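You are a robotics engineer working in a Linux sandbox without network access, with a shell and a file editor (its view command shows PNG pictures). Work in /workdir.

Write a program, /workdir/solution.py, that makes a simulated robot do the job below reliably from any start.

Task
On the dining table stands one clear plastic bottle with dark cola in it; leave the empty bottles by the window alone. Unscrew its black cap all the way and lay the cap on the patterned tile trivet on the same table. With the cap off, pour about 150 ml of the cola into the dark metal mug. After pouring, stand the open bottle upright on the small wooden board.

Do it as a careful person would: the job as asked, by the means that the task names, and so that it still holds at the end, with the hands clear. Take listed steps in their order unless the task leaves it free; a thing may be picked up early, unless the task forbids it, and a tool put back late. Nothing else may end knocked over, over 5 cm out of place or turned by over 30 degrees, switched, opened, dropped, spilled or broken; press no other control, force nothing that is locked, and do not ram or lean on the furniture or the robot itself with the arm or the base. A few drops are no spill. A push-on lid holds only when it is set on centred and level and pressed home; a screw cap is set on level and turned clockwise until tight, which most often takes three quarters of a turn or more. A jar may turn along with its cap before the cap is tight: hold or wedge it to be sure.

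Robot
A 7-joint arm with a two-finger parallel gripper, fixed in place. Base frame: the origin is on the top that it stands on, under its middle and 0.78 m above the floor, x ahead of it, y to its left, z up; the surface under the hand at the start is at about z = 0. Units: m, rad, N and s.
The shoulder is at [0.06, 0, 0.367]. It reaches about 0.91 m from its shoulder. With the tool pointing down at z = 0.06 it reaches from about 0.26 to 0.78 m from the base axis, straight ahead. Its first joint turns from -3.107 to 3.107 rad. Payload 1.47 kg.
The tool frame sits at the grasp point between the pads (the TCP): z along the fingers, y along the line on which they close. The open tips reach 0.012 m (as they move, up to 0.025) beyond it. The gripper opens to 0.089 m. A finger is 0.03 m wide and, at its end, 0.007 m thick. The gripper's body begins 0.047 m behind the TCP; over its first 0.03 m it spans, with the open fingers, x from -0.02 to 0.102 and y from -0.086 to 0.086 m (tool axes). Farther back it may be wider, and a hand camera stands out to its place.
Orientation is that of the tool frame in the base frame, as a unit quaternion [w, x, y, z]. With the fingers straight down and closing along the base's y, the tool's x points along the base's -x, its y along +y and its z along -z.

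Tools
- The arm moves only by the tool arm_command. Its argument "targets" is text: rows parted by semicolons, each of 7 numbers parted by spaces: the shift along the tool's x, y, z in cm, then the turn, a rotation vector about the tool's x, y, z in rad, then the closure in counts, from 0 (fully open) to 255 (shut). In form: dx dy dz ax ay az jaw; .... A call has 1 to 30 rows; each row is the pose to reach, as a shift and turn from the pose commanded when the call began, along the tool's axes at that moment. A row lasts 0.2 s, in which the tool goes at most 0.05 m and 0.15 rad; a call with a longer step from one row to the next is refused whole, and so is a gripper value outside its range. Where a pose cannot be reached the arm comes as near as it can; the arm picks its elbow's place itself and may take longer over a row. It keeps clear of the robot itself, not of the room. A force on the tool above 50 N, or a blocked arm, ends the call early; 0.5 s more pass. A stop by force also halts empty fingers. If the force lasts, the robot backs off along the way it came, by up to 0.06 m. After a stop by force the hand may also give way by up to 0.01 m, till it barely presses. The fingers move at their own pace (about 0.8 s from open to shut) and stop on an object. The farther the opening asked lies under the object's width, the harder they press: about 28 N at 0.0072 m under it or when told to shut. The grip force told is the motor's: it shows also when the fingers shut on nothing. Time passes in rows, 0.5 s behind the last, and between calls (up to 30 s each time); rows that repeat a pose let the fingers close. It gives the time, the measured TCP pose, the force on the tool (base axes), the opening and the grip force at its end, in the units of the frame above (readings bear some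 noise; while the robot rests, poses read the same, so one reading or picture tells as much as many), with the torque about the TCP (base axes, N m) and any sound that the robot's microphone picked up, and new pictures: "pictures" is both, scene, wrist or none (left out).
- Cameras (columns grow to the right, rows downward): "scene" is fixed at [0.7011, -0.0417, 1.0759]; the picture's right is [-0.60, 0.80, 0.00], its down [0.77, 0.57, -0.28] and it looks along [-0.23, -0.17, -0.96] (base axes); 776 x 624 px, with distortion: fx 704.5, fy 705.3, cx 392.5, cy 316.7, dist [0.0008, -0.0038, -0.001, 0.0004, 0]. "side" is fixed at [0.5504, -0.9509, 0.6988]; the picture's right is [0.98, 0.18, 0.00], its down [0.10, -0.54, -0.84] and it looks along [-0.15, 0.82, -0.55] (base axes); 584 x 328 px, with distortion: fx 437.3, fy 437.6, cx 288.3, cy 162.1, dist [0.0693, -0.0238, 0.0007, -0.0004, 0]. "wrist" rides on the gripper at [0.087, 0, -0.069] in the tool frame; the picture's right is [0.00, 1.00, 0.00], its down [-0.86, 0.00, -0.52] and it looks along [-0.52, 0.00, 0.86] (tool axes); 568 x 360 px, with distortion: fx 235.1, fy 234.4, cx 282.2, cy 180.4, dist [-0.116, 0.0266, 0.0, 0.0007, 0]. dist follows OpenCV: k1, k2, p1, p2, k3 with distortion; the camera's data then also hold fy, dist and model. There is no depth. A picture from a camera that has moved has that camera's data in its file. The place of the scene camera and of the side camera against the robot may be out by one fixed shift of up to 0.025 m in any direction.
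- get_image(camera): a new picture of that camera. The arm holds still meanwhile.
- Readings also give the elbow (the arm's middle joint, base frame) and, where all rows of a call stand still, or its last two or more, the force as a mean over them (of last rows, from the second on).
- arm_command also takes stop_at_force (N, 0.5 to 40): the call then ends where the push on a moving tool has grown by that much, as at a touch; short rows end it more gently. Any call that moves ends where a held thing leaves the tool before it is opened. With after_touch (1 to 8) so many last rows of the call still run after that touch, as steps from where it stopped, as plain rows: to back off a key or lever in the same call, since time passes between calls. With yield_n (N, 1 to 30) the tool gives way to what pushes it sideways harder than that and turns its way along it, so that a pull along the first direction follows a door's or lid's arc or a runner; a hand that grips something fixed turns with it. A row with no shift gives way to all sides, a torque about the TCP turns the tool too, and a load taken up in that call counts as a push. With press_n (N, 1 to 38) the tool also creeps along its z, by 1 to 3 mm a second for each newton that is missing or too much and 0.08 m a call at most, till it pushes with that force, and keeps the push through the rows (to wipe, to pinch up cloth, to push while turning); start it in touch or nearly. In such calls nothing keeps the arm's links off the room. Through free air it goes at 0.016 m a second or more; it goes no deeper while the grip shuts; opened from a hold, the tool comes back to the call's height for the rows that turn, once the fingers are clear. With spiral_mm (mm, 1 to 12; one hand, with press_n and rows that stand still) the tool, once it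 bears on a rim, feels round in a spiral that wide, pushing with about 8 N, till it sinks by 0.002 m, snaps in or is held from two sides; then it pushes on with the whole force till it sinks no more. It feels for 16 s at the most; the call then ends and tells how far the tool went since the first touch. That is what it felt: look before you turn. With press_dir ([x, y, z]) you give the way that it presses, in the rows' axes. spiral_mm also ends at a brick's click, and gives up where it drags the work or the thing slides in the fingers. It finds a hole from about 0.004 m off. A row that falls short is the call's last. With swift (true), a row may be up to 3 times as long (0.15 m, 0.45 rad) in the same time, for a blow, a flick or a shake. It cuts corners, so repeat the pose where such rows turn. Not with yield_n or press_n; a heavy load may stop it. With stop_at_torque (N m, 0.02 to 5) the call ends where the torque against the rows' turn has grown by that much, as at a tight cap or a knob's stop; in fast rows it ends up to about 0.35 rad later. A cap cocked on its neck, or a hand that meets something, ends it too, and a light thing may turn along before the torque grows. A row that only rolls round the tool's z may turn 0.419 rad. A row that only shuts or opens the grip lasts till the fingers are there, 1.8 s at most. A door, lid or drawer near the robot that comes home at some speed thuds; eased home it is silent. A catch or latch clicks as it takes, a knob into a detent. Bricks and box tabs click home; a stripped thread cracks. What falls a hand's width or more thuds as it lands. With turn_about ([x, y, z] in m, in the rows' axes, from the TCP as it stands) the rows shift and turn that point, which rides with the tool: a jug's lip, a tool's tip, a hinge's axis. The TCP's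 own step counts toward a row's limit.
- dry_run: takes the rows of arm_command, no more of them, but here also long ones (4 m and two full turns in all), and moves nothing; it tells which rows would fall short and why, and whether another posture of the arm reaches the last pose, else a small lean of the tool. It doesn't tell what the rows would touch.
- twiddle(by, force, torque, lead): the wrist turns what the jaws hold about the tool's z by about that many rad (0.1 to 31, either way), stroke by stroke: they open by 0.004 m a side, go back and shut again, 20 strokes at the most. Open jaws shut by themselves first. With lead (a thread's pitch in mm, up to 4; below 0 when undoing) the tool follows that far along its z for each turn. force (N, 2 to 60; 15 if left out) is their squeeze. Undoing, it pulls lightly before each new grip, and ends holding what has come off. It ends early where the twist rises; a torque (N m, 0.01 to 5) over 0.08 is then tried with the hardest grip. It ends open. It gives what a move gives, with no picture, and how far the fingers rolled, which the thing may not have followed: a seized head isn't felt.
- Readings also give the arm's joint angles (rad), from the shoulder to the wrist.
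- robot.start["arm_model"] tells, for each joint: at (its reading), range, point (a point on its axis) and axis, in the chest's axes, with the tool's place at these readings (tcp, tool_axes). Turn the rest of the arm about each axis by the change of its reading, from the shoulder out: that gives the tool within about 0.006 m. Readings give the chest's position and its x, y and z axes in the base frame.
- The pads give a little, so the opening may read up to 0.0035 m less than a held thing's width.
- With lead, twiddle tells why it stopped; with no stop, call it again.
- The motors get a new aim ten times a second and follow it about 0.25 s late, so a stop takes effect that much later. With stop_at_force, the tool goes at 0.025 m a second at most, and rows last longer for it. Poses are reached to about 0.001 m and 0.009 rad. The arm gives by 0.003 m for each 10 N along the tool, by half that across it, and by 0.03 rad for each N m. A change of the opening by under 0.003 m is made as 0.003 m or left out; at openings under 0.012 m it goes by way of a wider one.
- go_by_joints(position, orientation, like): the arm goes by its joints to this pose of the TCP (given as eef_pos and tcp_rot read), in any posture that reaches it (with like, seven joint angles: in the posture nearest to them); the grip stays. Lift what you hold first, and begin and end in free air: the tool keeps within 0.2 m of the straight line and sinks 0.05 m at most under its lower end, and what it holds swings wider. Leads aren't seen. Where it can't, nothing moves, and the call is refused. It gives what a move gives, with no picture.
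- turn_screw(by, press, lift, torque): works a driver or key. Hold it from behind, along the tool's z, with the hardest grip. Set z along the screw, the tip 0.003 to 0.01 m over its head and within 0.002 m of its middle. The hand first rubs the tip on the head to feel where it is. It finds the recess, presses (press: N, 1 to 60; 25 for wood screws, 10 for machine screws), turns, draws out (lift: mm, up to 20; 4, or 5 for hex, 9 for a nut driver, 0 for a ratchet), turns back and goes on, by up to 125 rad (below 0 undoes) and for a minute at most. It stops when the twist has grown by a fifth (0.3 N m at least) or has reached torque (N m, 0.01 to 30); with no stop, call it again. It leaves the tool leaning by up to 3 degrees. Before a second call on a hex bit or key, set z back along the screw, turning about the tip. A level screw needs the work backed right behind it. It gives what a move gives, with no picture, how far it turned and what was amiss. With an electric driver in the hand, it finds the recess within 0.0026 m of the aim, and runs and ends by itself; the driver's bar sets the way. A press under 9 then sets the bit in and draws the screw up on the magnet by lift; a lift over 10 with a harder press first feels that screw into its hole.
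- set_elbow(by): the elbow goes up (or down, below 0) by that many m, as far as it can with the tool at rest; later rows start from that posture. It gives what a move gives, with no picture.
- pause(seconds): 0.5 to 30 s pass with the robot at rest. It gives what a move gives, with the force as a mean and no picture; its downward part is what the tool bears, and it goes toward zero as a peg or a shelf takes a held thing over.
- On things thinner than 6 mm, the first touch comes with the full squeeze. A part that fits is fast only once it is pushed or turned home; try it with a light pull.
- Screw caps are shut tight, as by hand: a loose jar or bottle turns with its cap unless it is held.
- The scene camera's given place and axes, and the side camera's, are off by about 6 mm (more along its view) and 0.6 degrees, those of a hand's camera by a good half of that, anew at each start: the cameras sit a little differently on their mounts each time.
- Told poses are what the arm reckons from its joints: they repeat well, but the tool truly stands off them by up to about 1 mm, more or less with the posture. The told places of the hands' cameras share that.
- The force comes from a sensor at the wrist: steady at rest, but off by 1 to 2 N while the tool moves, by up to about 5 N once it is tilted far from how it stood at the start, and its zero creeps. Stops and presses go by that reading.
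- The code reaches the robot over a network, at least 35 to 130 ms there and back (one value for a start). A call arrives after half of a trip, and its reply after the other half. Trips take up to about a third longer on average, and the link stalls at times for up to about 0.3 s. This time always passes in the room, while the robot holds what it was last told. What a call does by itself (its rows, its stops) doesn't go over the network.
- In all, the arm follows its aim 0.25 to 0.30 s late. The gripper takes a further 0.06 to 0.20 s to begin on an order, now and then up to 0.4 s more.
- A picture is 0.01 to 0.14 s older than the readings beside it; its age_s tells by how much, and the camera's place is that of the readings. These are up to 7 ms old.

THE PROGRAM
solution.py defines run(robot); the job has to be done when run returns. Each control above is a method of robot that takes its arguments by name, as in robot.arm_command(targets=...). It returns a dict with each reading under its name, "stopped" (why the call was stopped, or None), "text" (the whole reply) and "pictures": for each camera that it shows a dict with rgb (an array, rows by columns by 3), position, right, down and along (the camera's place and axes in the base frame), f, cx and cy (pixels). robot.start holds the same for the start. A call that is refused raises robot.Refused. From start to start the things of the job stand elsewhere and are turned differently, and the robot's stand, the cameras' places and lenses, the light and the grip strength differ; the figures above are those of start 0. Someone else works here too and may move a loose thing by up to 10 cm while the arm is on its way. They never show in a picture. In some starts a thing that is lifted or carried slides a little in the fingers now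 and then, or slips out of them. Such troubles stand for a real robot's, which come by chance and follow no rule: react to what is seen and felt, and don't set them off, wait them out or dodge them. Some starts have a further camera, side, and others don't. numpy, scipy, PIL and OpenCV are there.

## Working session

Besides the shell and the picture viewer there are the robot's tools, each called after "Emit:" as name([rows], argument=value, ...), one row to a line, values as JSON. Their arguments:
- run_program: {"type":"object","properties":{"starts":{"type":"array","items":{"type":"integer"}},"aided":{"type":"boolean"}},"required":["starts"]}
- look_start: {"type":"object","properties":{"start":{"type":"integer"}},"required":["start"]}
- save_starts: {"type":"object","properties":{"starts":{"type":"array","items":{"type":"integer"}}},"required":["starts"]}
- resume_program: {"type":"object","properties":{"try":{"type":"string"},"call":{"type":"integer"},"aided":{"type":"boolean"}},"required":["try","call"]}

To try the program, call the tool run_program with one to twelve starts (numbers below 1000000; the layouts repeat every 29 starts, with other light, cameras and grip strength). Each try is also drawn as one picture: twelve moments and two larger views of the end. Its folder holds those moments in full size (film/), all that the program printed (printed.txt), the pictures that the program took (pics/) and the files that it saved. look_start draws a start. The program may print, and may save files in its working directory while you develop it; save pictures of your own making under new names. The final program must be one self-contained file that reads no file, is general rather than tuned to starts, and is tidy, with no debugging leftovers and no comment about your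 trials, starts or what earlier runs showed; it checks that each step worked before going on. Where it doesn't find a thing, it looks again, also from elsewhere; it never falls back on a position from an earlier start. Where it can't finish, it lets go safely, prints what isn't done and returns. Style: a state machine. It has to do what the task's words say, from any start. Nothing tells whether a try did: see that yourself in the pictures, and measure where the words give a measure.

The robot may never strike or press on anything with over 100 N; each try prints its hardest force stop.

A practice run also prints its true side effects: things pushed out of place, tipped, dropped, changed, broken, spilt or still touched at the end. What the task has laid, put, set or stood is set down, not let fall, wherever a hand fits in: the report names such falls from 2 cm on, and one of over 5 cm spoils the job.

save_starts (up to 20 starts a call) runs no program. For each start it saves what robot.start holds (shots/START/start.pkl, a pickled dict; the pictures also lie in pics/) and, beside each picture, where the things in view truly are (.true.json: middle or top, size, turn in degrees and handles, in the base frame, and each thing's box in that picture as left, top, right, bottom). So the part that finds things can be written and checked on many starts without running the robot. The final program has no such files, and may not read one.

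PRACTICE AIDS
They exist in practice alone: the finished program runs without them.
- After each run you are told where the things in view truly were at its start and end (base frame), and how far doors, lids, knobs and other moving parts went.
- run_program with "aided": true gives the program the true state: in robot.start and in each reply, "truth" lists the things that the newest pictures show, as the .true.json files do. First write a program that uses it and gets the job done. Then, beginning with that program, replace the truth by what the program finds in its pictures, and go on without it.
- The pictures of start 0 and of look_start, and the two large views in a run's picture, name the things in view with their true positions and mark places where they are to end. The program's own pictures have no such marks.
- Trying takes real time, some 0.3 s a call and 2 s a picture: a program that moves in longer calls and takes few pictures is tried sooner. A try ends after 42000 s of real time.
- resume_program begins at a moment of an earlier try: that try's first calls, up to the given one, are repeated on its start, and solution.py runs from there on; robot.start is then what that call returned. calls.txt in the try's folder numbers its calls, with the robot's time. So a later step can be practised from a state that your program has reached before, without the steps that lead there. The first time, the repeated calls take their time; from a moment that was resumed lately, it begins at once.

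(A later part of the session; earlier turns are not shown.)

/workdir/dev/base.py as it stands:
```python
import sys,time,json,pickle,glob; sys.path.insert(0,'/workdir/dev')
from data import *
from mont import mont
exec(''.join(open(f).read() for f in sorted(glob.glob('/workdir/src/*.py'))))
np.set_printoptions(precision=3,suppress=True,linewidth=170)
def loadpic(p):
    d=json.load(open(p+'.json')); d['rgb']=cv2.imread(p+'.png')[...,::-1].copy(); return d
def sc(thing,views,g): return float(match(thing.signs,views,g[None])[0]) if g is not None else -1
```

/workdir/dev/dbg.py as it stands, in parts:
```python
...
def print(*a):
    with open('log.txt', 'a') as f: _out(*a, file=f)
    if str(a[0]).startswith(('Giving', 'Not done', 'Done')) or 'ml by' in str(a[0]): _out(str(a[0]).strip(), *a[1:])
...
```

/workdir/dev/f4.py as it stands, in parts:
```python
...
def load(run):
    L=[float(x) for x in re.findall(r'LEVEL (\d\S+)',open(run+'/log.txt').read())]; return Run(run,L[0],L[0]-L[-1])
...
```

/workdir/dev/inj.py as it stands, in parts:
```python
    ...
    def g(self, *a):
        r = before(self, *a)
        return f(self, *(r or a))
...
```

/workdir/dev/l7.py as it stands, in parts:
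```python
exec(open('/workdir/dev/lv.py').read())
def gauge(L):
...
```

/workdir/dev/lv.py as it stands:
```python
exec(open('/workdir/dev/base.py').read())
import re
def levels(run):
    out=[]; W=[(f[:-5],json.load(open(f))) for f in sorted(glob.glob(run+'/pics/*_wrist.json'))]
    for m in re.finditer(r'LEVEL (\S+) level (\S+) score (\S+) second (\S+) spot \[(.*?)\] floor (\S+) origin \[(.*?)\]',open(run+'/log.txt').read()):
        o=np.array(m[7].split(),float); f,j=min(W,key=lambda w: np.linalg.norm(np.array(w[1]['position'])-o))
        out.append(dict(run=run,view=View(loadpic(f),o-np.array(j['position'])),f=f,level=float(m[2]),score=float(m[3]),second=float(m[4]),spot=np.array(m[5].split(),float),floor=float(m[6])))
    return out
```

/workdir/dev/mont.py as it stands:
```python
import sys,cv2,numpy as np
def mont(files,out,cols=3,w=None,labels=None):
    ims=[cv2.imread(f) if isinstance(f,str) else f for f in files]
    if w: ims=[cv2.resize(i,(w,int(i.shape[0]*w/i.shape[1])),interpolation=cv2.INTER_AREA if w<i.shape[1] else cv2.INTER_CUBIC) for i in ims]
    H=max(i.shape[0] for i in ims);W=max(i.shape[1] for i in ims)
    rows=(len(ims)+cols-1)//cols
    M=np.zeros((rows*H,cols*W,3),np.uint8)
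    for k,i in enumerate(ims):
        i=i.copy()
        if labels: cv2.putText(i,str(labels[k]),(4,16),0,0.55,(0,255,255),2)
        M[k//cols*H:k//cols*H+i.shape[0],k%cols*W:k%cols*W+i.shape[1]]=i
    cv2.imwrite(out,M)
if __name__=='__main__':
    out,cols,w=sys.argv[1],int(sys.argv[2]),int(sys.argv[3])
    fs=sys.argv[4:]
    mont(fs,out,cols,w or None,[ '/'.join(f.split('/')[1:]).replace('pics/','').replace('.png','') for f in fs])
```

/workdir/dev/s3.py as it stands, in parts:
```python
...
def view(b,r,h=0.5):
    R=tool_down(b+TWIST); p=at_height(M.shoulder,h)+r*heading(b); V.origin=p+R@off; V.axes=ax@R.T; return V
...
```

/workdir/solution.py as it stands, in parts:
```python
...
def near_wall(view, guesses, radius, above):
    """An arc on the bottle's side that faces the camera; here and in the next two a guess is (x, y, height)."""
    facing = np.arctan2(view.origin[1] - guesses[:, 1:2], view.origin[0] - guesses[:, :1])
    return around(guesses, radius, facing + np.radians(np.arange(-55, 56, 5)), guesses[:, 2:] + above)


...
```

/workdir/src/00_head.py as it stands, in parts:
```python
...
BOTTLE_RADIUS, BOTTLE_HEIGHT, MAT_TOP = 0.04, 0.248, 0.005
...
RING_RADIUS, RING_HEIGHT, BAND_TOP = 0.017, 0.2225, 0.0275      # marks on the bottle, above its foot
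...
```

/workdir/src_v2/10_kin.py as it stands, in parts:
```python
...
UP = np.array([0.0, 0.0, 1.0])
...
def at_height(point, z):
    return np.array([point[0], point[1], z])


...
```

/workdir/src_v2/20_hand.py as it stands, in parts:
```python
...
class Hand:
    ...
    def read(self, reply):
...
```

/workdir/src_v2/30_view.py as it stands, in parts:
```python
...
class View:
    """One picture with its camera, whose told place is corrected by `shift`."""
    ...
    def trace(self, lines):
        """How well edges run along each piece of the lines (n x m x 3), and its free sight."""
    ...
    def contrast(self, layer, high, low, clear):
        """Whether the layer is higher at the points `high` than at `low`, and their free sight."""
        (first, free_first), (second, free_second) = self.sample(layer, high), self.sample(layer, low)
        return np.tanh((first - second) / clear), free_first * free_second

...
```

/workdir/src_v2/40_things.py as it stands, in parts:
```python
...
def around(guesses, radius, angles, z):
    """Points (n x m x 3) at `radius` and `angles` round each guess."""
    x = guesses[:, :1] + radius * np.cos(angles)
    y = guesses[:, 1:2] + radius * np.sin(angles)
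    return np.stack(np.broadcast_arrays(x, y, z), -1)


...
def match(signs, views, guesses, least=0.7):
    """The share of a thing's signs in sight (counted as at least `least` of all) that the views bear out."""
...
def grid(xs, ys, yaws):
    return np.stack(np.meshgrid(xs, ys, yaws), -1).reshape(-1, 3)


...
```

```bash
cd /workdir; for s in 13 21 14; do echo == $s; grep -v '^   \. \|flow w\|find [a-z]* 1 reach 0.0[37]' runs/018_start$s/log.txt | cut -c1-140 | head -90; done
```

```text
== 13
FAULTS ['bottle1', 'trivet', 'bottle2', 'mug', 'board']
   0.0 s  survey
      find bottle 3 reach 0.6 [0.648  0.1589 0.    ] 0.64 d=0.251 
      find mug 3 reach 0.6 [0.2526 0.3608 0.    ] 0.80 d=0.218 
      find board 3 reach 0.6 [0.3556 0.4811 0.7679] 0.75 d=0.185 
      find trivet 3 reach 0.6 [0.2843 0.1028 0.1047] 0.93 d=0.297 
  10.3 s  grip_cap
   INJECT bottle1
      find bottle 1 reach 0.04 [0.592  0.2123 0.    ] 0.18 d=0.009 MISS
      find bottle 1 reach 0.04 [0.6044 0.1803 0.    ] 0.18 d=0.039 MISS
  27.1 s  survey
      find bottle 3 reach 0.14 [0.6478 0.1585 0.    ] 0.64 d=0.078 
      find mug 3 reach 0.14 [0.2526 0.3603 0.    ] 0.80 d=0.000 
      find board 3 reach 0.14 [0.3566 0.4803 0.7767] 0.75 d=0.001 
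      find trivet 3 reach 0.14 [0.2847 0.1032 0.1047] 0.93 d=0.000 
  33.3 s  grip_cap
      find bottle 1 reach 0.04 [0.6606 0.1637 0.    ] 0.64 d=0.014 
      find bottle 1 reach 0.04 [0.6536 0.1613 0.    ] 0.63 d=0.006 
  49.0 s  loosen_cap
  57.9 s  unscrew_cap
  82.3 s  lay_cap
   INJECT trivet
      find trivet 1 reach 0.14 [0.2901 0.1046 0.192 ] 0.93 d=0.091 
  88.3 s  lay_cap
      find trivet 1 reach 0.14 [0.2898 0.1057 0.1222] 0.96 d=0.001 
      find trivet 1 reach 0.14 [0.2891 0.1057 0.2182] 0.88 d=0.001 
  99.2 s  back_off
 105.7 s  survey
      find bottle 3 reach 0.14 [0.6493 0.1579 0.    ] 0.57 d=0.009 
      find mug 3 reach 0.14 [0.2551 0.3628 0.    ] 0.81 d=0.004 
      find board 3 reach 0.14 [0.3576 0.4813 0.7679] 0.73 d=0.001 
      find trivet 3 reach 0.14 [0.2887 0.1043 0.1309] 0.89 d=0.001 
      find cap 3 reach 0.14 [0.3133 0.1042 0.    ] 0.93 d=0.007 
 111.7 s  grip_bottle
   INJECT bottle2
      STANDS mug sight 1.00 borne 0.77 [0. 0. 0.]
      find bottle 1 reach 0.04 [0.7019 0.0949 0.    ] 0.16 d=0.045 MISS
 120.9 s  back_off
 126.1 s  survey
      find bottle 3 reach 0.14 [0.6489 0.1583 0.    ] 0.56 d=0.066 
      find mug 3 reach 0.14 [0.2551 0.3631 0.    ] 0.81 d=0.000 
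      find board 3 reach 0.14 [0.3574 0.4811 0.7854] 0.75 d=0.000 
      find trivet 3 reach 0.14 [0.2884 0.1046 0.1222] 0.89 d=0.000 
      find cap 3 reach 0.14 [0.3133 0.106  0.    ] 0.92 d=0.002 
 133.0 s  grip_bottle
      STANDS mug sight 1.00 borne 0.77 [0. 0. 0.]
      find bottle 1 reach 0.04 [0.6629 0.1699 0.    ] 0.51 d=0.018 
      find bottle 1 reach 0.04 [0.6603 0.1665 0.    ] 0.67 d=0.014 
      LEVEL 634.0886939448094 level 0.1300 score 0.86 second 0.31 spot [0.6522 0.1558 0.    ] floor 0.005 origin [0.5469 0.0124 0.0745]
 152.4 s  lift_bottle
 160.2 s  carry_bottle
      STANDS mug sight 1.00 borne 0.77 [0. 0. 0.]
      STANDS board sight 1.00 borne 0.89 [0.002 0.002 0.   ]
 160.2 s  pour
   INJECT mug
      STANDS mug sight 0.00 borne 0.00 [-0.006 -0.006  0.   ]
      find mug 1 reach 0.14 [0.2704 0.3709 0.    ] 0.30 d=0.077 MISS
      PRIOR 634
      tilt 55.00 -> 54.29 from 0.33 held 634 gone 0.0
      STANDS mug sight 0.61 borne 0.04 [-0.006 -0.002  0.   ]
      find mug 1 reach 0.14 [0.2719 0.3712 0.    ] 0.75 d=0.077 
      tilt 0.00 -> 0.95 from 54.29 held 634 gone 0.0
 174.1 s  carry_bottle
      STANDS mug sight 0.22 borne 0.98 [ 0.    -0.002  0.   ]
      STANDS board sight 0.64 borne 0.89 [0. 0. 0.]
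 174.1 s  pour
      STANDS mug sight 0.04 borne 0.38 [-0.002  0.     0.   ]
      find mug 1 reach 0.14 [0.3737 0.4137 0.    ] 0.26 d=0.110 MISS
      PRIOR 634
      tilt 55.00 -> 54.53 from 0.38 held 634 gone 0.0
      STANDS mug sight 0.61 borne 0.79 [0. 0. 0.]
      tilt 85.23 -> 85.70 from 54.53 held 634 gone 8.5
      tilt 79.05 -> 79.19 from 85.70 held 629 gone 147.4
      tilt 0.00 -> 0.57 from 79.19 held 629 gone 147.4
 196.8 s  carry_bottle
      STANDS mug sight 0.04 borne 0.37 [ 0.    -0.002  0.   ]
      find mug 1 reach 0.14 [0.3734 0.4137 0.    ] 0.27 d=0.110 MISS
      STANDS board sight 0.50 borne 0.90 [0.    0.002 0.   ]
 196.8 s  stand_bottle
   INJECT board
      STANDS mug sight 0.55 borne 0.84 [0. 0. 0.]
      STANDS board sight 0.29 borne 0.51 [-0.004  0.006  0.   ]
      LEVEL 480.7032600666751 level 0.1003 score 0.61 second 0.25 spot [0.4174 0.5411 0.    ] floor 0.012 origin [0.4691 0.37   0.0811]
Poured 147 ml by weight, 153 ml by level.
 215.3 s  survey
      find bottle 3 reach 0.14 [0.4134 0.5439 0.    ] 0.49 d=0.005 
      find mug 3 reach 0.14 [0.2551 0.3621 0.    ] 0.81 d=0.001 
      find board 3 reach 0.14 [0.3608 0.4827 0.7679] 0.68 d=0.081 
      find trivet 3 reach 0.14 [0.2891 0.1043 0.1396] 0.89 d=0.001 
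      find cap 3 reach 0.14 [0.3131 0.1048 0.    ] 0.93 d=0.001 
== 21
FAULTS ['mug', 'board', 'trivet']
   0.0 s  survey
      find bottle 3 reach 0.6 [0.6601 0.164  0.    ] 0.64 d=0.435 
      find mug 3 reach 0.6 [0.1875 0.3261 0.    ] 0.83 d=0.084 
      find board 3 reach 0.6 [0.3595 0.4874 0.7854] 0.85 d=0.261 
      find trivet 3 reach 0.6 [0.2915 0.1042 0.1484] 0.96 d=0.163 
   9.2 s  grip_cap
      find bottle 1 reach 0.04 [0.6573 0.1616 0.    ] 0.64 d=0.004 
      find bottle 1 reach 0.04 [0.6585 0.163  0.    ] 0.63 d=0.002 
  34.0 s  loosen_cap
  42.8 s  unscrew_cap
  74.1 s  lay_cap
   INJECT trivet
      find trivet 1 reach 0.14 [0.2903 0.1053 0.1658] 0.97 d=0.096 
  80.1 s  lay_cap
      find trivet 1 reach 0.14 [0.2914 0.1056 0.1745] 0.98 d=0.001 
      find trivet 1 reach 0.14 [0.2896 0.106  0.1309] 0.92 d=0.002 
  90.8 s  back_off
  96.7 s  survey
      find bottle 3 reach 0.14 [0.6599 0.1657 0.    ] 0.59 d=0.004 
      find mug 3 reach 0.14 [0.1868 0.3251 0.    ] 0.82 d=0.001 
      find board 3 reach 0.14 [0.3593 0.4854 0.7941] 0.85 d=0.002 
      find trivet 3 reach 0.14 [0.2914 0.1035 0.1571] 0.93 d=0.003 
      find cap 3 reach 0.14 [0.3141 0.1047 0.    ] 0.92 d=0.006 
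 102.8 s  grip_bottle
      STANDS mug sight 1.00 borne 0.84 [0. 0. 0.]
      find bottle 1 reach 0.04 [0.6637 0.1715 0.    ] 0.48 d=0.011 
      find bottle 1 reach 0.04 [0.6601 0.1667 0.    ] 0.53 d=0.005 
      LEVEL 569.5808011923231 level 0.1192 score 0.95 second 0.30 spot [0.6572 0.1628 0.    ] floor 0.005 origin [0.5506 0.021  0.0692]
 121.3 s  lift_bottle
 129.0 s  carry_bottle
      STANDS mug sight 1.00 borne 0.84 [0. 0. 0.]
      STANDS board sight 1.00 borne 0.86 [0. 0. 0.]
 129.0 s  pour
   INJECT mug
      STANDS mug sight 0.19 borne 0.16 [-0.004  0.006  0.   ]
      find mug 1 reach 0.14 [0.1836 0.3666 0.    ] 0.25 d=0.099 MISS
      PRIOR 570
      tilt 55.00 -> 54.86 from 0.24 held 570 gone 0.0
      STANDS mug sight 0.30 borne 0.29 [0.006 0.006 0.   ]
      find mug 1 reach 0.14 [0.1806 0.3408 0.    ] 0.59 d=0.080 MISS
      tilt 86.86 -> 86.85 from 55.33 held 570 gone 6.9
      tilt 80.20 -> 80.15 from 86.85 held 559 gone 150.4
      tilt 0.00 -> 0.61 from 80.15 held 559 gone 150.4
 158.8 s  carry_bottle
      STANDS mug sight 0.19 borne 0.33 [0.004 0.006 0.   ]
      find mug 1 reach 0.14 [0.3098 0.2658 0.    ] 0.35 d=0.079 MISS
      STANDS board sight 1.00 borne 0.86 [0. 0. 0.]
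 158.8 s  stand_bottle
   INJECT board
      STANDS mug sight 0.51 borne 0.17 [0.004 0.006 0.   ]
      find mug 1 reach 0.14 [0.2676 0.2826 0.    ] 0.34 d=0.036 MISS
      STANDS board sight 0.50 borne 0.20 [-0.006 -0.006  0.   ]
      find board 1 reach 0.14 [0.3603 0.5392 2.3649] 0.49 d=0.062 MISS
 162.8 s  carry_bottle
== 14
FAULTS ['short', 'mug55']
   0.0 s  survey
      find bottle 3 reach 0.6 [0.6484 0.1623 0.    ] 0.56 d=0.307 
      find mug 3 reach 0.6 [0.4969 0.3846 0.    ] 0.76 d=0.186 
      find board 3 reach 0.6 [0.354  0.4789 0.7941] 0.84 d=0.218 
      find trivet 3 reach 0.6 [0.2888 0.1039 0.1222] 0.94 d=0.172 
  10.6 s  grip_cap
      find bottle 1 reach 0.04 [0.6594 0.1627 0.    ] 0.54 d=0.011 
      find bottle 1 reach 0.04 [0.6554 0.1611 0.    ] 0.46 d=0.007 
  35.2 s  loosen_cap
  44.4 s  unscrew_cap
  68.8 s  lay_cap
      find trivet 1 reach 0.14 [0.2905 0.1056 0.1309] 0.93 d=0.002 
      find trivet 1 reach 0.14 [0.2923 0.1067 0.096 ] 0.89 d=0.002 
  84.8 s  back_off
  91.0 s  survey
      find bottle 3 reach 0.14 [0.6496 0.1661 0.    ] 0.48 d=0.009 
      find mug 3 reach 0.14 [0.4984 0.3861 0.    ] 0.75 d=0.002 
      find board 3 reach 0.14 [0.3556 0.4799 0.7941] 0.84 d=0.002 
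      find trivet 3 reach 0.14 [0.2916 0.1056 0.1309] 0.89 d=0.001 
      find cap 3 reach 0.14 [0.3148 0.1079 0.    ] 0.91 d=0.006 
  96.6 s  grip_bottle
      STANDS mug sight 1.00 borne 0.91 [0. 0. 0.]
      find bottle 1 reach 0.04 [0.6736 0.1589 0.    ] 0.50 d=0.016 
      find bottle 1 reach 0.04 [0.6716 0.1607 0.    ] 0.61 d=0.014 
      LEVEL 624.0541328499781 level 0.1306 score 0.75 second 0.26 spot [0.6577 0.1636 0.    ] floor 0.005 origin [0.4822 0.1968 0.0725]
 118.6 s  lift_bottle
 126.4 s  carry_bottle
      STANDS mug sight 1.00 borne 0.89 [0. 0. 0.]
      STANDS board sight 1.00 borne 0.89 [0. 0. 0.]
 126.4 s  pour
      STANDS mug sight 0.38 borne 0.92 [-0.002  0.     0.   ]
      PRIOR 624
   INJECT mug55
      tilt 55.00 -> 54.79 from 0.31 held 624 gone 0.0
      STANDS mug sight 0.66 borne 0.08 [-0.006 -0.002  0.   ]
      find mug 1 reach 0.14 [0.4932 0.3729 0.    ] 0.93 d=0.050 
      tilt 0.00 -> 0.83 from 54.79 held 624 gone 0.0
 139.4 s  carry_bottle
      STANDS mug sight 0.39 borne 0.93 [-0.002  0.002  0.   ]
      STANDS board sight 0.39 borne 0.88 [ 0.    -0.002  0.   ]
 139.4 s  pour
      STANDS mug sight 0.38 borne 0.92 [0.    0.002 0.   ]
      PRIOR 624
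      tilt 55.00 -> 55.00 from 0.47 held 624 gone 0.0
      STANDS mug sight 0.87 borne 0.92 [0. 0. 0.]
   INJECT short
      tilt 85.49 -> 85.69 from 54.75 held 624 gone 48.8
      tilt 79.04 -> 79.00 from 85.69 held 652 gone 146.6
      tilt 0.00 -> 0.66 from 79.00 held 652 gone 146.6
 158.4 s  carry_bottle
      STANDS mug sight 0.40 borne 0.92 [0. 0. 0.]
      STANDS board sight 0.39 borne 0.87 [ 0.    -0.002  0.   ]
 158.4 s  stand_bottle
      STANDS mug sight 1.00 borne 0.90 [0. 0. 0.]
      STANDS board sight 0.69 borne 0.90 [0.002 0.    0.   ]
      LEVEL 510.80694335116885 level 0.1069 score 0.86 second 0.31 spot [0.3556 0.4799 0.    ] floor 0.012 origin [0.1895 0.4173 0.0783]
Poured 147 ml by weight, 113 ml by level.
 175.3 s  survey
      find bottle 3 reach 0.14 [0.3506 0.4783 0.    ] 0.55 d=0.005 
      find mug 3 reach 0.14 [0.4987 0.3859 0.    ] 0.75 d=0.001 
      find board 3 reach 0.14 [0.3548 0.4791 0.8029] 0.73 d=0.001 
      find trivet 3 reach 0.14 [0.2912 0.1056 0.1222] 0.89 d=0.000 
      find cap 3 reach 0.14 [0.3148 0.1077 0.    ] 0.92 d=0.000 
 184.0 s  grip_bottle
      STANDS mug sight 1.00 borne 0.92 [0. 0. 0.]
      find bottle 1 reach 0.04 [0.3606 0.4809 0.    ] 0.42 d=0.005 
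      find bottle 1 reach 0.04 [0.363  0.4831 0.    ] 0.57 d=0.008 
      LEVEL 513.6739608068349 level 0.1072 score 0.85 second 0.31 spot [0.3554 0.4803 0.    ] floor 0.012 origin [0.1894 0.4169 0.0801]
 204.7 s  lift_bottle
 212.2 s  put_back
 215.8 s  back_off
 221.7 s  survey
      find bottle 3 reach 0.14 [0.3534 0.4771 0.    ] 0.54 d=0.004 
      find mug 3 reach 0.14 [0.4992 0.3859 0.    ] 0.75 d=0.001 
      find board 3 reach 0.14 [0.3552 0.4795 0.8029] 0.74 d=0.001 
      find trivet 3 reach 0.14 [0.2912 0.1053 0.1309] 0.89 d=0.000 
      find cap 3 reach 0.14 [0.3158 0.1083 0.    ] 0.92 d=0.001 
 231.1 s  grip_bottle
      STANDS mug sight 1.00 borne 0.92 [0. 0. 0.]
      find bottle 1 reach 0.04 [0.362  0.4797 0.    ] 0.41 d=0.007 
      find bottle 1 reach 0.04 [0.3664 0.4827 0.    ] 0.58 d=0.011 
      LEVEL 513.6739608068349 level 0.1057 score 0.84 second 0.27 spot [0.356  0.4788 0.    ] floor 0.012 origin [0.1885 0.414  0.0795]
 252.7 s  lift_bottle
 260.3 s  carry_bottle
      STANDS mug sight 1.00 borne 0.92 [0. 0. 0.]
      STANDS board sight 0.68 borne 0.90 [ 0.002 -0.004  0.   ]
 260.3 s  pour
      STANDS mug sight 0.39 borne 0.83 [0.    0.002 0.   ]
      PRIOR 514
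```

```bash
cd /workdir; sed -n '/215.3 s/,$p' runs/018_start13/log.txt | grep -v 'reach 0.0[37]\|hover' | cut -c1-170 | head -50; sed -n '/184.0 s/,/221.7 s/p' runs/018_start14/log.txt | cut -c1-200
```

```text
 215.3 s  survey
      find bottle 3 reach 0.14 [0.4134 0.5439 0.    ] 0.49 d=0.005 
      find mug 3 reach 0.14 [0.2551 0.3621 0.    ] 0.81 d=0.001 
      find board 3 reach 0.14 [0.3608 0.4827 0.7679] 0.68 d=0.081 
      find trivet 3 reach 0.14 [0.2891 0.1043 0.1396] 0.89 d=0.001 
      find cap 3 reach 0.14 [0.3131 0.1048 0.    ] 0.93 d=0.001 
 222.2 s  grip_bottle
   . 228.6 swing<grip_bottle<g [0.469  0.3679 0.4201] F [0.08 0.34 0.33] M [0.0, -0.03, -0.15] w 0.0888 0.0 q [ 0.41  0.19 -0.12  1.98  1.42  1.46  0.98]  
      STANDS mug sight 1.00 borne 0.76 [0. 0. 0.]
   . 231.1 move<grip_bottle<g [0.469  0.3694 0.1773] F [ 0.28 -0.06  0.53] M [-0.02, -0.03, -0.15] w 0.0888 0.1 q [ 0.39  0.7  -0.09  1.94  1.53  1.43  0.5 ]  
      find bottle 1 reach 0.04 [0.4012 0.5793 0.    ] 0.31 d=0.041 MISS
 231.1 s  back_off
   . 232.1 move<grip<back_off [0.4686 0.3692 0.1773] F [0.08 0.09 0.45] M [-0.03, -0.04, -0.15] w 0.0888 0.2 q [ 0.39  0.7  -0.09  1.94  1.53  1.43  0.5 ]  
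   . 234.1 move<back_off [0.4936 0.2845 0.1964] F [0.18 0.04 0.23] M [0.04, -0.01, -0.17] w 0.0888 0.1 q [ 0.26  0.67 -0.17  1.93  1.38  1.56  0.52]  
   . 236.4 move<rise<back_off [0.4938 0.2849 0.4195] F [0.28 0.14 0.43] M [0.01, -0.03, -0.14] w 0.0888 0.0 q [ 0.28  0.23 -0.2   1.94  1.32  1.64  0.94]  
 236.4 s  survey
      find bottle 3 reach 0.14 [0.4138 0.5447 0.    ] 0.49 d=0.005 
      find mug 3 reach 0.14 [0.2551 0.3628 0.    ] 0.81 d=0.001 
      find board 3 reach 0.14 [0.3594 0.4825 0.7418] 0.68 d=0.001 
      find trivet 3 reach 0.14 [0.2887 0.1043 0.1309] 0.89 d=0.000 
      find cap 3 reach 0.14 [0.3133 0.1042 0.    ] 0.93 d=0.001 
 244.1 s  grip_bottle
   . 250.8 swing<grip_bottle<g [0.4684 0.3687 0.4194] F [ 0.38 -0.06  0.13] M [0.05, 0.0, -0.13] w 0.0888 0.0 q [ 0.39  0.19 -0.1   1.99  1.42  1.46  0.97]  
      STANDS mug sight 1.00 borne 0.77 [0. 0. 0.]
   . 253.4 move<grip_bottle<g [0.4684 0.3687 0.1775] F [-0.02  0.14  0.23] M [0.02, -0.02, -0.16] w 0.0888 0.0 q [ 0.38  0.7  -0.09  1.94  1.52  1.43  0.5 ]  
      find bottle 1 reach 0.04 [0.4022 0.5765 0.    ] 0.33 d=0.039 MISS
 253.4 s  back_off
   . 254.4 move<grip<back_off [0.468  0.3687 0.1778] F [0.12 0.08 0.43] M [0.04, -0.02, -0.18] w 0.0888 0.1 q [ 0.39  0.7  -0.09  1.95  1.52  1.42  0.5 ]  
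   . 256.4 move<back_off [0.4942 0.2845 0.1968] F [0.28 0.14 0.33] M [0.02, -0.01, -0.14] w 0.0888 0.1 q [ 0.28  0.68 -0.19  1.93  1.39  1.57  0.52]  
   . 258.8 move<rise<back_off [0.4943 0.2839 0.4199] F [-0.02  0.24  0.33] M [0.02, -0.03, -0.18] w 0.0888 0.1 q [ 0.27  0.23 -0.19  1.94  1.32  1.64  0.95]  
 258.8 s  survey
      find bottle 3 reach 0.14 [0.413  0.5437 0.    ] 0.48 d=0.005 
      find mug 3 reach 0.14 [0.2551 0.3623 0.    ] 0.81 d=0.000 
      find board 3 reach 0.14 [0.361  0.4835 0.7505] 0.67 d=0.002 
      find trivet 3 reach 0.14 [0.2887 0.1043 0.1309] 0.89 d=0.000 
      find cap 3 reach 0.14 [0.3143 0.1048 0.    ] 0.93 d=0.001 
 265.2 s  grip_bottle
   . 270.4 swing<grip_bottle<g [0.4681 0.3692 0.4197] F [ 0.18 -0.06  0.23] M [0.03, -0.02, -0.15] w 0.0888 0.1 q [ 0.39  0.2  -0.1   1.98  1.41  1.46  0.98]  
      STANDS mug sight 1.00 borne 0.76 [0. 0. 0.]
   . 272.9 move<grip_bottle<g [0.4704 0.3682 0.1781] F [0.38 0.14 0.33] M [0.01, -0.02, -0.13] w 0.0888 0.0 q [ 0.38  0.7  -0.08  1.94  1.52  1.42  0.51]  
      find bottle 1 reach 0.04 [0.4096 0.5787 0.    ] 0.37 d=0.038 
 272.9 s  back_off
   . 273.9 move<grip<back_off [0.4697 0.3681 0.1781] F [0.21 0.03 0.47] M [0.01, -0.03, -0.16] w 0.0888 0.0 q [ 0.38  0.7  -0.09  1.95  1.52  1.42  0.51]  
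   . 275.7 move<back_off [0.4941 0.283  0.1959] F [0.08 0.14 0.23] M [0.02, -0.03, -0.17] w 0.0888 0.0 q [ 0.28  0.67 -0.18  1.94  1.39  1.56  0.52]  
   . 277.9 move<rise<back_off [0.4931 0.2823 0.4208] F [0.28 0.04 0.63] M [-0.03, -0.03, -0.14] w 0.0888 0.1 q [ 0.27  0.22 -0.19  1.95  1.32  1.64  0.95]  
 277.9 s  survey
      find bottle 3 reach 0.14 [0.4136 0.5449 0.    ] 0.49 d=0.005 
      find mug 3 reach 0.14 [0.2553 0.3626 0.    ] 0.81 d=0.000 
      find board 3 reach 0.14 [0.3602 0.4833 0.7592] 0.67 d=0.001 
      find trivet 3 reach 0.14 [0.2884 0.1043 0.1396] 0.89 d=0.000 
   . 184.0 swing<hover<look_for<survey [ 0.3898 -0.0109  0.5398] F [-0.46  0.62  0.44] M [-0.08, -0.02, -0.01] w 0.0888 0.0 q [-0.06 -0.42  0.02  1.83  0.01  1.73  2.73]  
      find bottle 3 reach 0.14 [0.3506 0.4783 0.    ] 0.55 d=0.005 
      find mug 3 reach 0.14 [0.4987 0.3859 0.    ] 0.75 d=0.001 
      find mug 1 reach 0.03 [0.4982 0.3869 0.    ] 0.74 d=0.001 
      find mug 1 reach 0.07 [0.4942 0.3726 0.    ] 0.91 d=0.014 
      find mug 1 reach 0.03 [0.4992 0.3864 0.    ] 0.76 d=0.001 
      find mug 1 reach 0.07 [0.4942 0.3726 0.    ] 0.92 d=0.014 
      find mug 1 reach 0.03 [0.4987 0.3841 0.    ] 0.77 d=0.002 
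      find mug 1 reach 0.07 [0.4942 0.3726 0.    ] 0.92 d=0.014 
      find board 3 reach 0.14 [0.3548 0.4791 0.8029] 0.73 d=0.001 
      find board 1 reach 0.03 [0.3542 0.4821 0.7941] 0.80 d=0.003 
      find board 1 reach 0.07 [0.3508 0.4757 0.7854] 0.84 d=0.005 
      find board 1 reach 0.03 [0.3572 0.4797 0.7592] 0.74 d=0.002 
      find board 1 reach 0.07 [0.3526 0.4745 0.8029] 0.84 d=0.005 
      find board 1 reach 0.03 [0.3542 0.4749 0.8203] 0.70 d=0.004 
      find board 1 reach 0.07 [0.3514 0.4757 0.7854] 0.85 d=0.005 
      find trivet 3 reach 0.14 [0.2912 0.1056 0.1222] 0.89 d=0.000 
      find cap 3 reach 0.14 [0.3148 0.1077 0.    ] 0.92 d=0.000 
 184.0 s  grip_bottle
   . 192.3 swing<grip_bottle<g [0.1866 0.4172 0.4202] F [-0.26  0.22  0.34] M [-0.02, 0.06, -0.03] w 0.0888 0.0 q [ 1.52 -0.3   0.27  2.51 -1.43  1.28 -0.95]  
      STANDS mug sight 1.00 borne 0.92 [0. 0. 0.]
   . 194.8 move<grip_bottle<g [0.1869 0.418  0.1836] F [-0.56  0.32  0.44] M [-0.02, 0.07, -0.05] w 0.0888 0.1 q [ 1.55  0.42  0.26  2.47 -1.67  1.43 -0.28]  
      find bottle 1 reach 0.04 [0.3606 0.4809 0.    ] 0.42 d=0.005 
   . 196.3 move<grip_bottle<g [0.2697 0.4471 0.1475] F [-0.36  0.22  0.24] M [-0.01, 0.05, -0.04] w 0.0888 0.0 q [ 1.43  0.56  0.13  2.36 -1.91  1.35 -0.24]  
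      find bottle 1 reach 0.04 [0.363  0.4831 0.    ] 0.57 d=0.008 
      LEVEL 513.6739608068349 level 0.1072 score 0.85 second 0.31 spot [0.3554 0.4803 0.    ] floor 0.012 origin [0.1894 0.4169 0.0801]
   . 201.3 move<grip_bottle<g [0.3513 0.4789 0.1476] F [-0.16  0.52 -0.16] M [0.01, 0.01, -0.05] w 0.0888 0.0 q [ 1.31  0.62  0.04  2.21 -2.08  1.22 -0.28]  
   . 202.9 weigh<tare<grip_bottle<g [0.3514 0.4791 0.1477] F [-0.37  0.25  0.2 ] M [0.0, 0.05, -0.01] w 0.0888 0.2 q [ 1.31  0.62  0.04  2.21 -2.08  1.22 -0.28]  
   . 204.7 move<grip<grip_bottle<g [0.3514 0.4789 0.1472] F [0.05 0.14 0.13] M [0.04, 0.1, -0.02] w 0.0768 23.8 q [ 1.31  0.63  0.04  2.22 -2.09  1.23 -0.27]  
 204.7 s  lift_bottle
   . 207.6 move<rise<lift_bottle [0.3513 0.4789 0.1621] F [ 0.31  0.07 -6.66] M [-0.02, 0.07, -0.03] w 0.0768 24.3 q [ 1.3   0.58  0.04  2.24 -2.08  1.2  -0.3 ]  
   . 209.1 weigh<lift_bottle [0.3515 0.4788 0.1625] F [ 0.26 -0.04 -6.74] M [-0.03, 0.08, -0.07] w 0.0768 24.1 q [ 1.3   0.58  0.04  2.24 -2.08  1.2  -0.3 ]  
   . 210.6 move<rise<lift_bottle [0.3513 0.4783 0.2298] F [ 0.51 -0.83  0.84] M [0.0, 0.08, -0.02] w 0.0504 23.7 q [ 1.29  0.38  0.05  2.3  -2.03  1.14 -0.43] stopped in row 5: the held thing left the
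   . 212.2 weigh<lift_bottle [0.3514 0.4785 0.2298] F [ 0.37 -0.76 -0.11] M [0.03, 0.05, 0.0] w 0.0504 23.8 q [ 1.29  0.38  0.05  2.3  -2.03  1.14 -0.43]  
 212.2 s  put_back
   . 213.3 move<touch_down<put_back [0.3518 0.4785 0.2298] F [ 0.01 -0.83  0.24] M [0.06, 0.02, -0.03] w 0.0504 23.5 q [ 1.28  0.38  0.05  2.3  -2.03  1.14 -0.43] stopped in row 2: the force on the to
   . 214.5 move<touch_down<put_back [0.352  0.4783 0.2297] F [ 0.31 -0.63  0.54] M [0.05, 0.02, -0.04] w 0.0504 23.3 q [ 1.28  0.38  0.05  2.3  -2.03  1.14 -0.43] stopped in row 3: the force on the to
   . 215.8 move<touch_down<put_back [0.3516 0.4781 0.2297] F [ 0.21 -0.63  0.64] M [0.04, -0.02, -0.06] w 0.0504 24.0 q [ 1.28  0.38  0.05  2.3  -2.03  1.15 -0.42] stopped in row 3: the force on the t
 215.8 s  back_off
   . 217.8 move<grip<back_off [0.3516 0.4783 0.2287] F [ 0.31 -0.08  0.18] M [-0.02, 0.1, -0.02] w 0.0888 0.0 q [ 1.28  0.38  0.05  2.3  -2.03  1.14 -0.43]  
   . 219.9 move<back_off [0.2688 0.4476 0.247 ] F [-0.09 -0.33 -0.36] M [0.02, -0.01, 0.0] w 0.0888 0.1 q [ 1.39  0.24  0.17  2.46 -1.84  1.25 -0.45]  
   . 221.7 move<rise<back_off [0.2677 0.4471 0.4202] F [ 0.11 -0.23  0.14] M [0.0, 0.05, 0.01] w 0.0888 0.1 q [ 1.34 -0.21  0.18  2.44 -1.62  1.09 -0.93]  
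 221.7 s  survey
```

```bash
cd /workdir; cat > dev/l8.py <<'E'
exec(open('/workdir/dev/lv.py').read())
def gauge(view,f0):
    foot, nudges = f0, np.arange(-16, 17)
    for step in (0.0015, 0.0003):
        guesses = foot + step * grid(nudges, nudges, nudges[8:-8]); fits = match(gauge_signs, [view], guesses); foot = guesses[fits.argmax()]
    f=at_height(f0-view.origin,0); f/=np.linalg.norm(f); d=foot-f0
    return 'fit %.2f depth %+5.1f lat %+5.1f z %+5.1f'%(fits.max(),1e3*d@f,1e3*d@np.cross(UP,f),1e3*d[2]), fits.max()
for run in sorted(sum((glob.glob(p) for p in sys.argv[1:]),[])):
    LS=levels(run)
    if not LS: continue
    W=sorted(glob.glob(run+'/pics/*_wrist.json')); L=LS[0]; far=W[W.index(L['f']+'.json')-1][:-5]
    shift=L['view'].origin-loadpic(L['f'])['position']; vf=View(loadpic(far),shift); f0=at_height(L['spot'],L['floor'])
    f=at_height(f0-vf.origin,0); f/=np.linalg.norm(f); l=np.cross(UP,f)
    fa=lambda v: max(gauge(v,f0+d)[1] for d in (.06*l,-.06*l,.06*f,-.06*f))
    print(run[-3:],'far',gauge(vf,f0)[0],'false %.2f'%fa(vf),'| near',gauge(L['view'],f0)[0],'false %.2f'%fa(L['view']),flush=True)
run='runs/018_start13'
for f in sorted(glob.glob(run+'/pics/*_wrist.json')):
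    j=json.load(open(f))
    if j['position'][2]<.13 and j['position'][1]>.2: print(f,j['position'],gauge(View(loadpic(f[:-5])),np.array([.4174,.5411,.005]))[0])
E
python3 dev/l8.py 'runs/01[678]_*'
```

```text
102 far fit 0.71 depth  -0.0 lat  -0.7 z  -0.3 false 0.45 | near fit 0.92 depth  +0.5 lat  -0.4 z  +0.9 false 0.51
103 far fit 0.83 depth  +4.2 lat  -0.5 z  +1.2 false 0.46 | near fit 0.89 depth  +4.5 lat  +0.0 z  +1.2 false 0.55
104 far fit 0.83 depth  -3.9 lat  -0.3 z  -0.6 false 0.46 | near fit 0.95 depth  -2.8 lat  -0.4 z  -0.6 false 0.50
105 far fit 0.86 depth  -0.8 lat  +0.4 z  -1.8 false 0.46 | near fit 0.87 depth  -0.0 lat  +0.8 z  -1.5 false 0.47
106 far fit 0.84 depth  -1.3 lat  -0.0 z  -0.3 false 0.46 | near fit 0.87 depth  -0.4 lat  +0.0 z  -0.3 false 0.49
107 far fit 0.90 depth -14.7 lat  -0.1 z  -1.2 false 0.55 | near fit 0.88 depth -14.2 lat  +0.5 z  -1.2 false 0.45
108 far fit 0.85 depth  -1.6 lat  -0.4 z  -1.5 false 0.48 | near fit 0.89 depth  -0.7 lat  -0.1 z  -1.2 false 0.56
109 far fit 0.84 depth  +1.5 lat  +0.1 z  +0.0 false 0.46 | near fit 0.88 depth  +3.0 lat  +0.2 z  +0.6 false 0.52
110 far fit 0.84 depth  -5.0 lat  +0.8 z  -1.2 false 0.46 | near fit 0.88 depth  -3.5 lat  +0.9 z  -1.5 false 0.48
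111 far fit 0.86 depth  +0.4 lat  -0.4 z  +0.3 false 0.46 | near fit 0.88 depth  +1.0 lat  -0.3 z  +0.3 false 0.52
112 far fit 0.83 depth  +2.1 lat  -0.6 z  +1.2 false 0.47 | near fit 0.88 depth  +2.5 lat  -0.2 z  +0.9 false 0.51
113 far fit 0.80 depth  -8.6 lat  -1.3 z  -0.3 false 0.42 | near fit 0.93 depth  -8.5 lat  -0.6 z  -0.6 false 0.47
115 far fit 0.86 depth  -0.2 lat  +0.2 z  -0.3 false 0.46 | near fit 0.89 depth  +0.5 lat  +0.4 z  -0.3 false 0.52
116 far fit 0.78 depth  -0.9 lat  +0.3 z  -0.3 false 0.45 | near fit 0.84 depth  +0.3 lat  +0.0 z  +0.3 false 0.47
117 far fit 0.76 depth  -4.8 lat  -1.3 z  -0.3 false 0.46 | near fit 0.86 depth  -2.8 lat  -0.8 z  -0.6 false 0.50
t13 far fit 0.70 depth  +6.5 lat  +0.9 z  +0.0 false 0.51 | near fit 0.83 depth  +7.9 lat  -0.1 z  +0.9 false 0.55
t14 far fit 0.74 depth  +4.9 lat  -1.5 z  +1.8 false 0.46 | near fit 0.92 depth  +5.6 lat  -0.8 z  +2.4 false 0.50
t16 far fit 0.81 depth  -4.1 lat  -0.8 z  +0.9 false 0.46 | near fit 0.95 depth  -4.2 lat  -0.5 z  +0.3 false 0.47
t21 far fit 0.87 depth  -2.3 lat  +0.6 z  -0.6 false 0.48 | near fit 0.90 depth  -1.9 lat  +0.5 z  -0.9 false 0.56
runs/018_start13/pics/162_wrist.json [0.4682, 0.369, 0.0777] fit 0.59 depth  +7.2 lat  +1.0 z  +5.1
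runs/018_start13/pics/176_wrist.json [0.4938, 0.287, 0.1068] fit 0.51 depth  +6.5 lat  +1.8 z  +4.5
runs/018_start13/pics/192_wrist.json [0.4929, 0.2863, 0.1076] fit 0.50 depth  +6.4 lat  +1.5 z  +4.8
runs/018_start13/pics/208_wrist.json [0.4943, 0.2855, 0.1078] fit 0.48 depth  +6.8 lat  +1.7 z  +4.5
runs/018_start13/pics/224_wrist.json [0.4943, 0.287, 0.107] fit 0.48 depth  +6.4 lat  +1.5 z  +4.2
```

```bash
cd /workdir; python3 - <<'E'
import cv2,numpy as np,sys
sys.path.insert(0,'dev')
from mont import mont
ims=[cv2.resize(((cv2.imread(f)/255)**.7*255).astype(np.uint8)[::-1,::-1][:,150:420],None,fx=2,fy=2,interpolation=cv2.INTER_CUBIC) for f in ['runs/018_start13/pics/162_wrist.png','runs/018_start13/pics/176_wrist.png']]
import glob
ims.append(cv2.resize(cv2.imread(sorted(glob.glob('runs/018_start15/pics/*_wrist.png'))[-11]),(1136,720),interpolation=cv2.INTER_CUBIC)[:,300:840])
mont(ims,'view/a.png',3)
E
```

```text
(no output)
```

View /workdir/view/a.png

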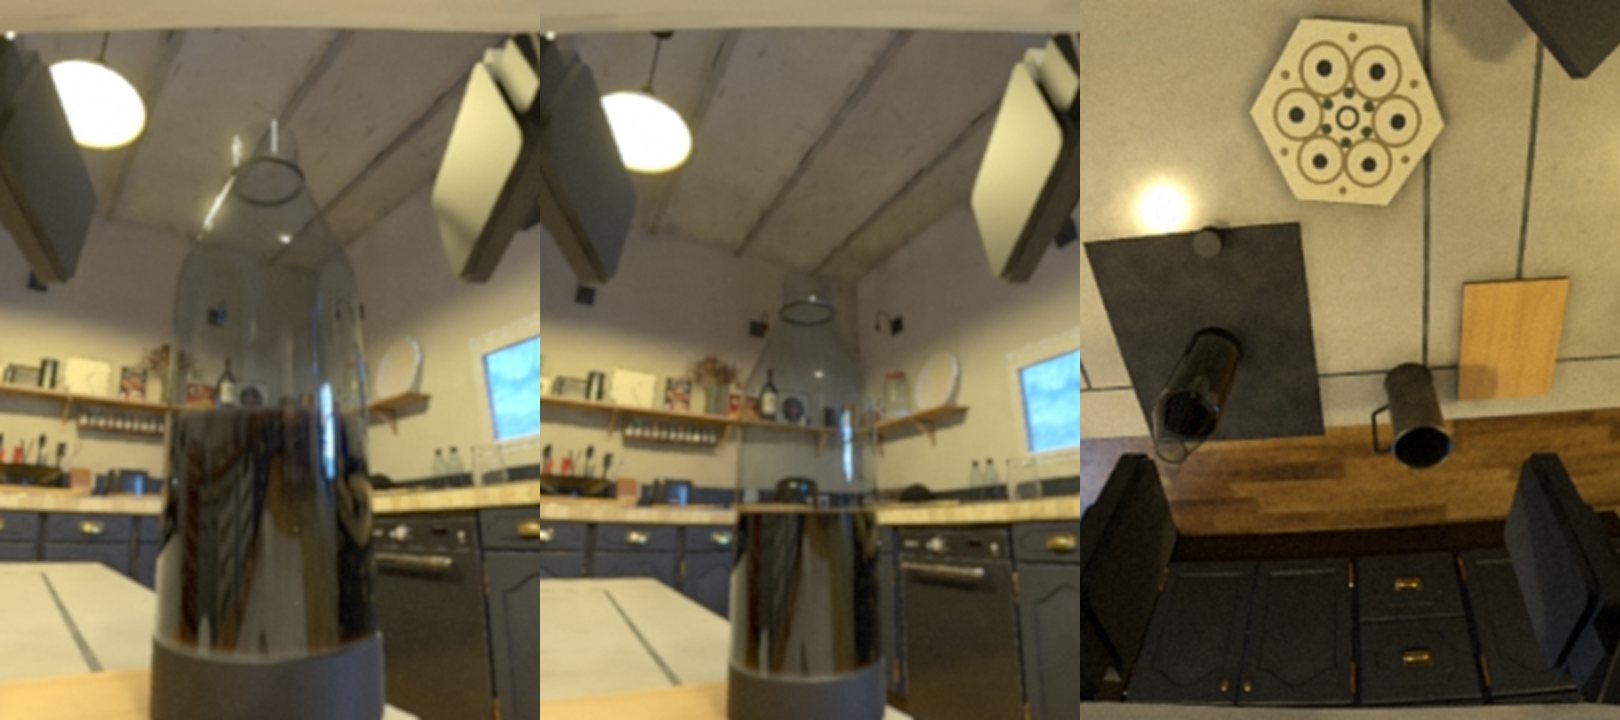

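```bash
cd /workdir; cat > dev/l9.py <<'E'
exec(open('/workdir/dev/lv.py').read())
from multiprocessing import Pool
def parts(view,g):
    angles, height = np.radians(np.arange(0, 360, 15)), g[:, 2:] + RING_HEIGHT
    inside, ring, outside = (around(g, RING_RADIUS + gap, angles, height) for gap in (-0.004, 0, 0.004))
    edge, band = (near_wall(view, g, BOTTLE_RADIUS, BAND_TOP - gap) for gap in (0, 0.002))
    up,dn=ring+.003*UP,ring-.003*UP
    c=lambda a,b,k=.3: view.contrast(view.light,a,b,k)
    dx, dy = view.origin[0] - g[:, :1], view.origin[1] - g[:, 1:2]; fa=np.arctan2(dy,dx); asd=np.arccos(.039/np.hypot(dx,dy))
    walls=[view.trace(around(g,.039,fa+s*asd,g[:,2:]+np.linspace(.03,.16,13))) for s in (-1,1)]
    P=[[c(inside,ring),c(outside,ring)],[view.trace(ring)],[view.trace(edge)],[c(edge,band)],walls,[c(inside,ring,.15),c(outside,ring,.15)]]
    return np.array([np.hstack([f*fr for f,fr in p]).mean(1) for p in P])
WS=np.array([[2,0,1,1,0,0],[2,0,1,0,0,0],[2,1,1,0,0,0],[2,0,1,0,1,0],[0,0,1,0,0,2],[0,1,1,0,1,2],[0,0,1,.5,0,2]],float); WS/=WS.sum(1,keepdims=True)
def fit(view,f0):
    n=np.arange(-16,17); g=f0+.0015*grid(n,n,n[8:-8]); P=np.hstack([parts(view,g[i:i+4000]) for i in range(0,len(g),4000)]); out=[]
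    for w in WS:
        b=g[(w@P).argmax()]; m=np.arange(-5,6); h=b+.0003*grid(m,m,m); s=w@parts(view,h); out.append(np.r_[s.max(),h[s.argmax()]-f0])
    return np.array(out)
def one(a):
    f,shift,f0=a; v=View(loadpic(f),shift); d=at_height(f0-v.origin,0); d/=np.linalg.norm(d); l=np.cross(UP,d)
    T=fit(v,f0); F=np.max([fit(v,f0+x)[:,0] for x in (.06*l,-.06*l,-.06*d)],0)
    return np.c_[T[:,0],F,1e3*T[:,1:]@d,1e3*T[:,1:]@l,1e3*T[:,3]]
J=[]
for run in sorted(glob.glob('runs/01[678]_*')):
    LS=levels(run); W=sorted(glob.glob(run+'/pics/*_wrist.json'))
    for i,L in enumerate(LS):
        sh=L['view'].origin-loadpic(L['f'])['position']; f0=at_height(L['spot'],L['floor']); J.append((L['f'],sh,f0))
        if i==0 or (run.endswith('t14') and i in (2,3)): J.append((W[W.index(L['f']+'.json')-1][:-5],sh,f0))
J.append(('runs/018_start13/pics/176_wrist',0,np.array([.4174,.5411,.012])))
R=np.array(Pool(2).map(one,J)); np.save('dev/l9.npy',R)
for k,w in enumerate(WS): print(w,'true',np.sort(R[:,k,0])[:4],'false',np.sort(R[:,k,1])[-3:],'vs first: d,l,z mean',(R[:,k,2:]-R[:,0,2:]).mean(0),'max',np.abs(R[:,k,2:]-R[:,0,2:]).max(0))
E
time python3 dev/l9.py
```

```text
[0.5  0.   0.25 0.25 0.   0.  ] true [0.511 0.596 0.682 0.703] false [0.469 0.469 0.474] vs first: d,l,z mean [0. 0. 0.] max [0. 0. 0.]
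[0.667 0.    0.333 0.    0.    0.   ] true [0.5   0.626 0.645 0.659] false [0.364 0.366 0.483] vs first: d,l,z mean [-0.226  0.016 -0.085] max [2.516 0.405 2.1  ]
[0.5  0.25 0.25 0.   0.   0.  ] true [0.531 0.614 0.624 0.644] false [0.388 0.467 0.57 ] vs first: d,l,z mean [-0.156  0.003 -0.105] max [2.274 0.599 2.1  ]
[0.5  0.   0.25 0.   0.25 0.  ] true [0.522 0.607 0.617 0.636] false [0.372 0.373 0.441] vs first: d,l,z mean [0.225 0.024 0.15 ] max [4.589 0.54  2.1  ]
[0.    0.    0.333 0.    0.    0.667] true [0.643 0.758 0.78  0.824] false [0.433 0.436 0.588] vs first: d,l,z mean [-0.331  0.025 -0.13 ] max [1.92 0.6  1.8 ]
[0.  0.2 0.2 0.  0.2 0.4] true [0.626 0.672 0.705 0.724] false [0.371 0.402 0.581] vs first: d,l,z mean [0.334 0.003 0.13 ] max [4.765 1.047 2.1  ]
[0.    0.    0.286 0.143 0.    0.571] true [0.629 0.712 0.778 0.8  ] false [0.444 0.448 0.504] vs first: d,l,z mean [-0.185  0.027 -0.065] max [0.647 0.537 0.3  ]
real	1m53.703s
user	3m17.559s
sys	0m12.927s
```

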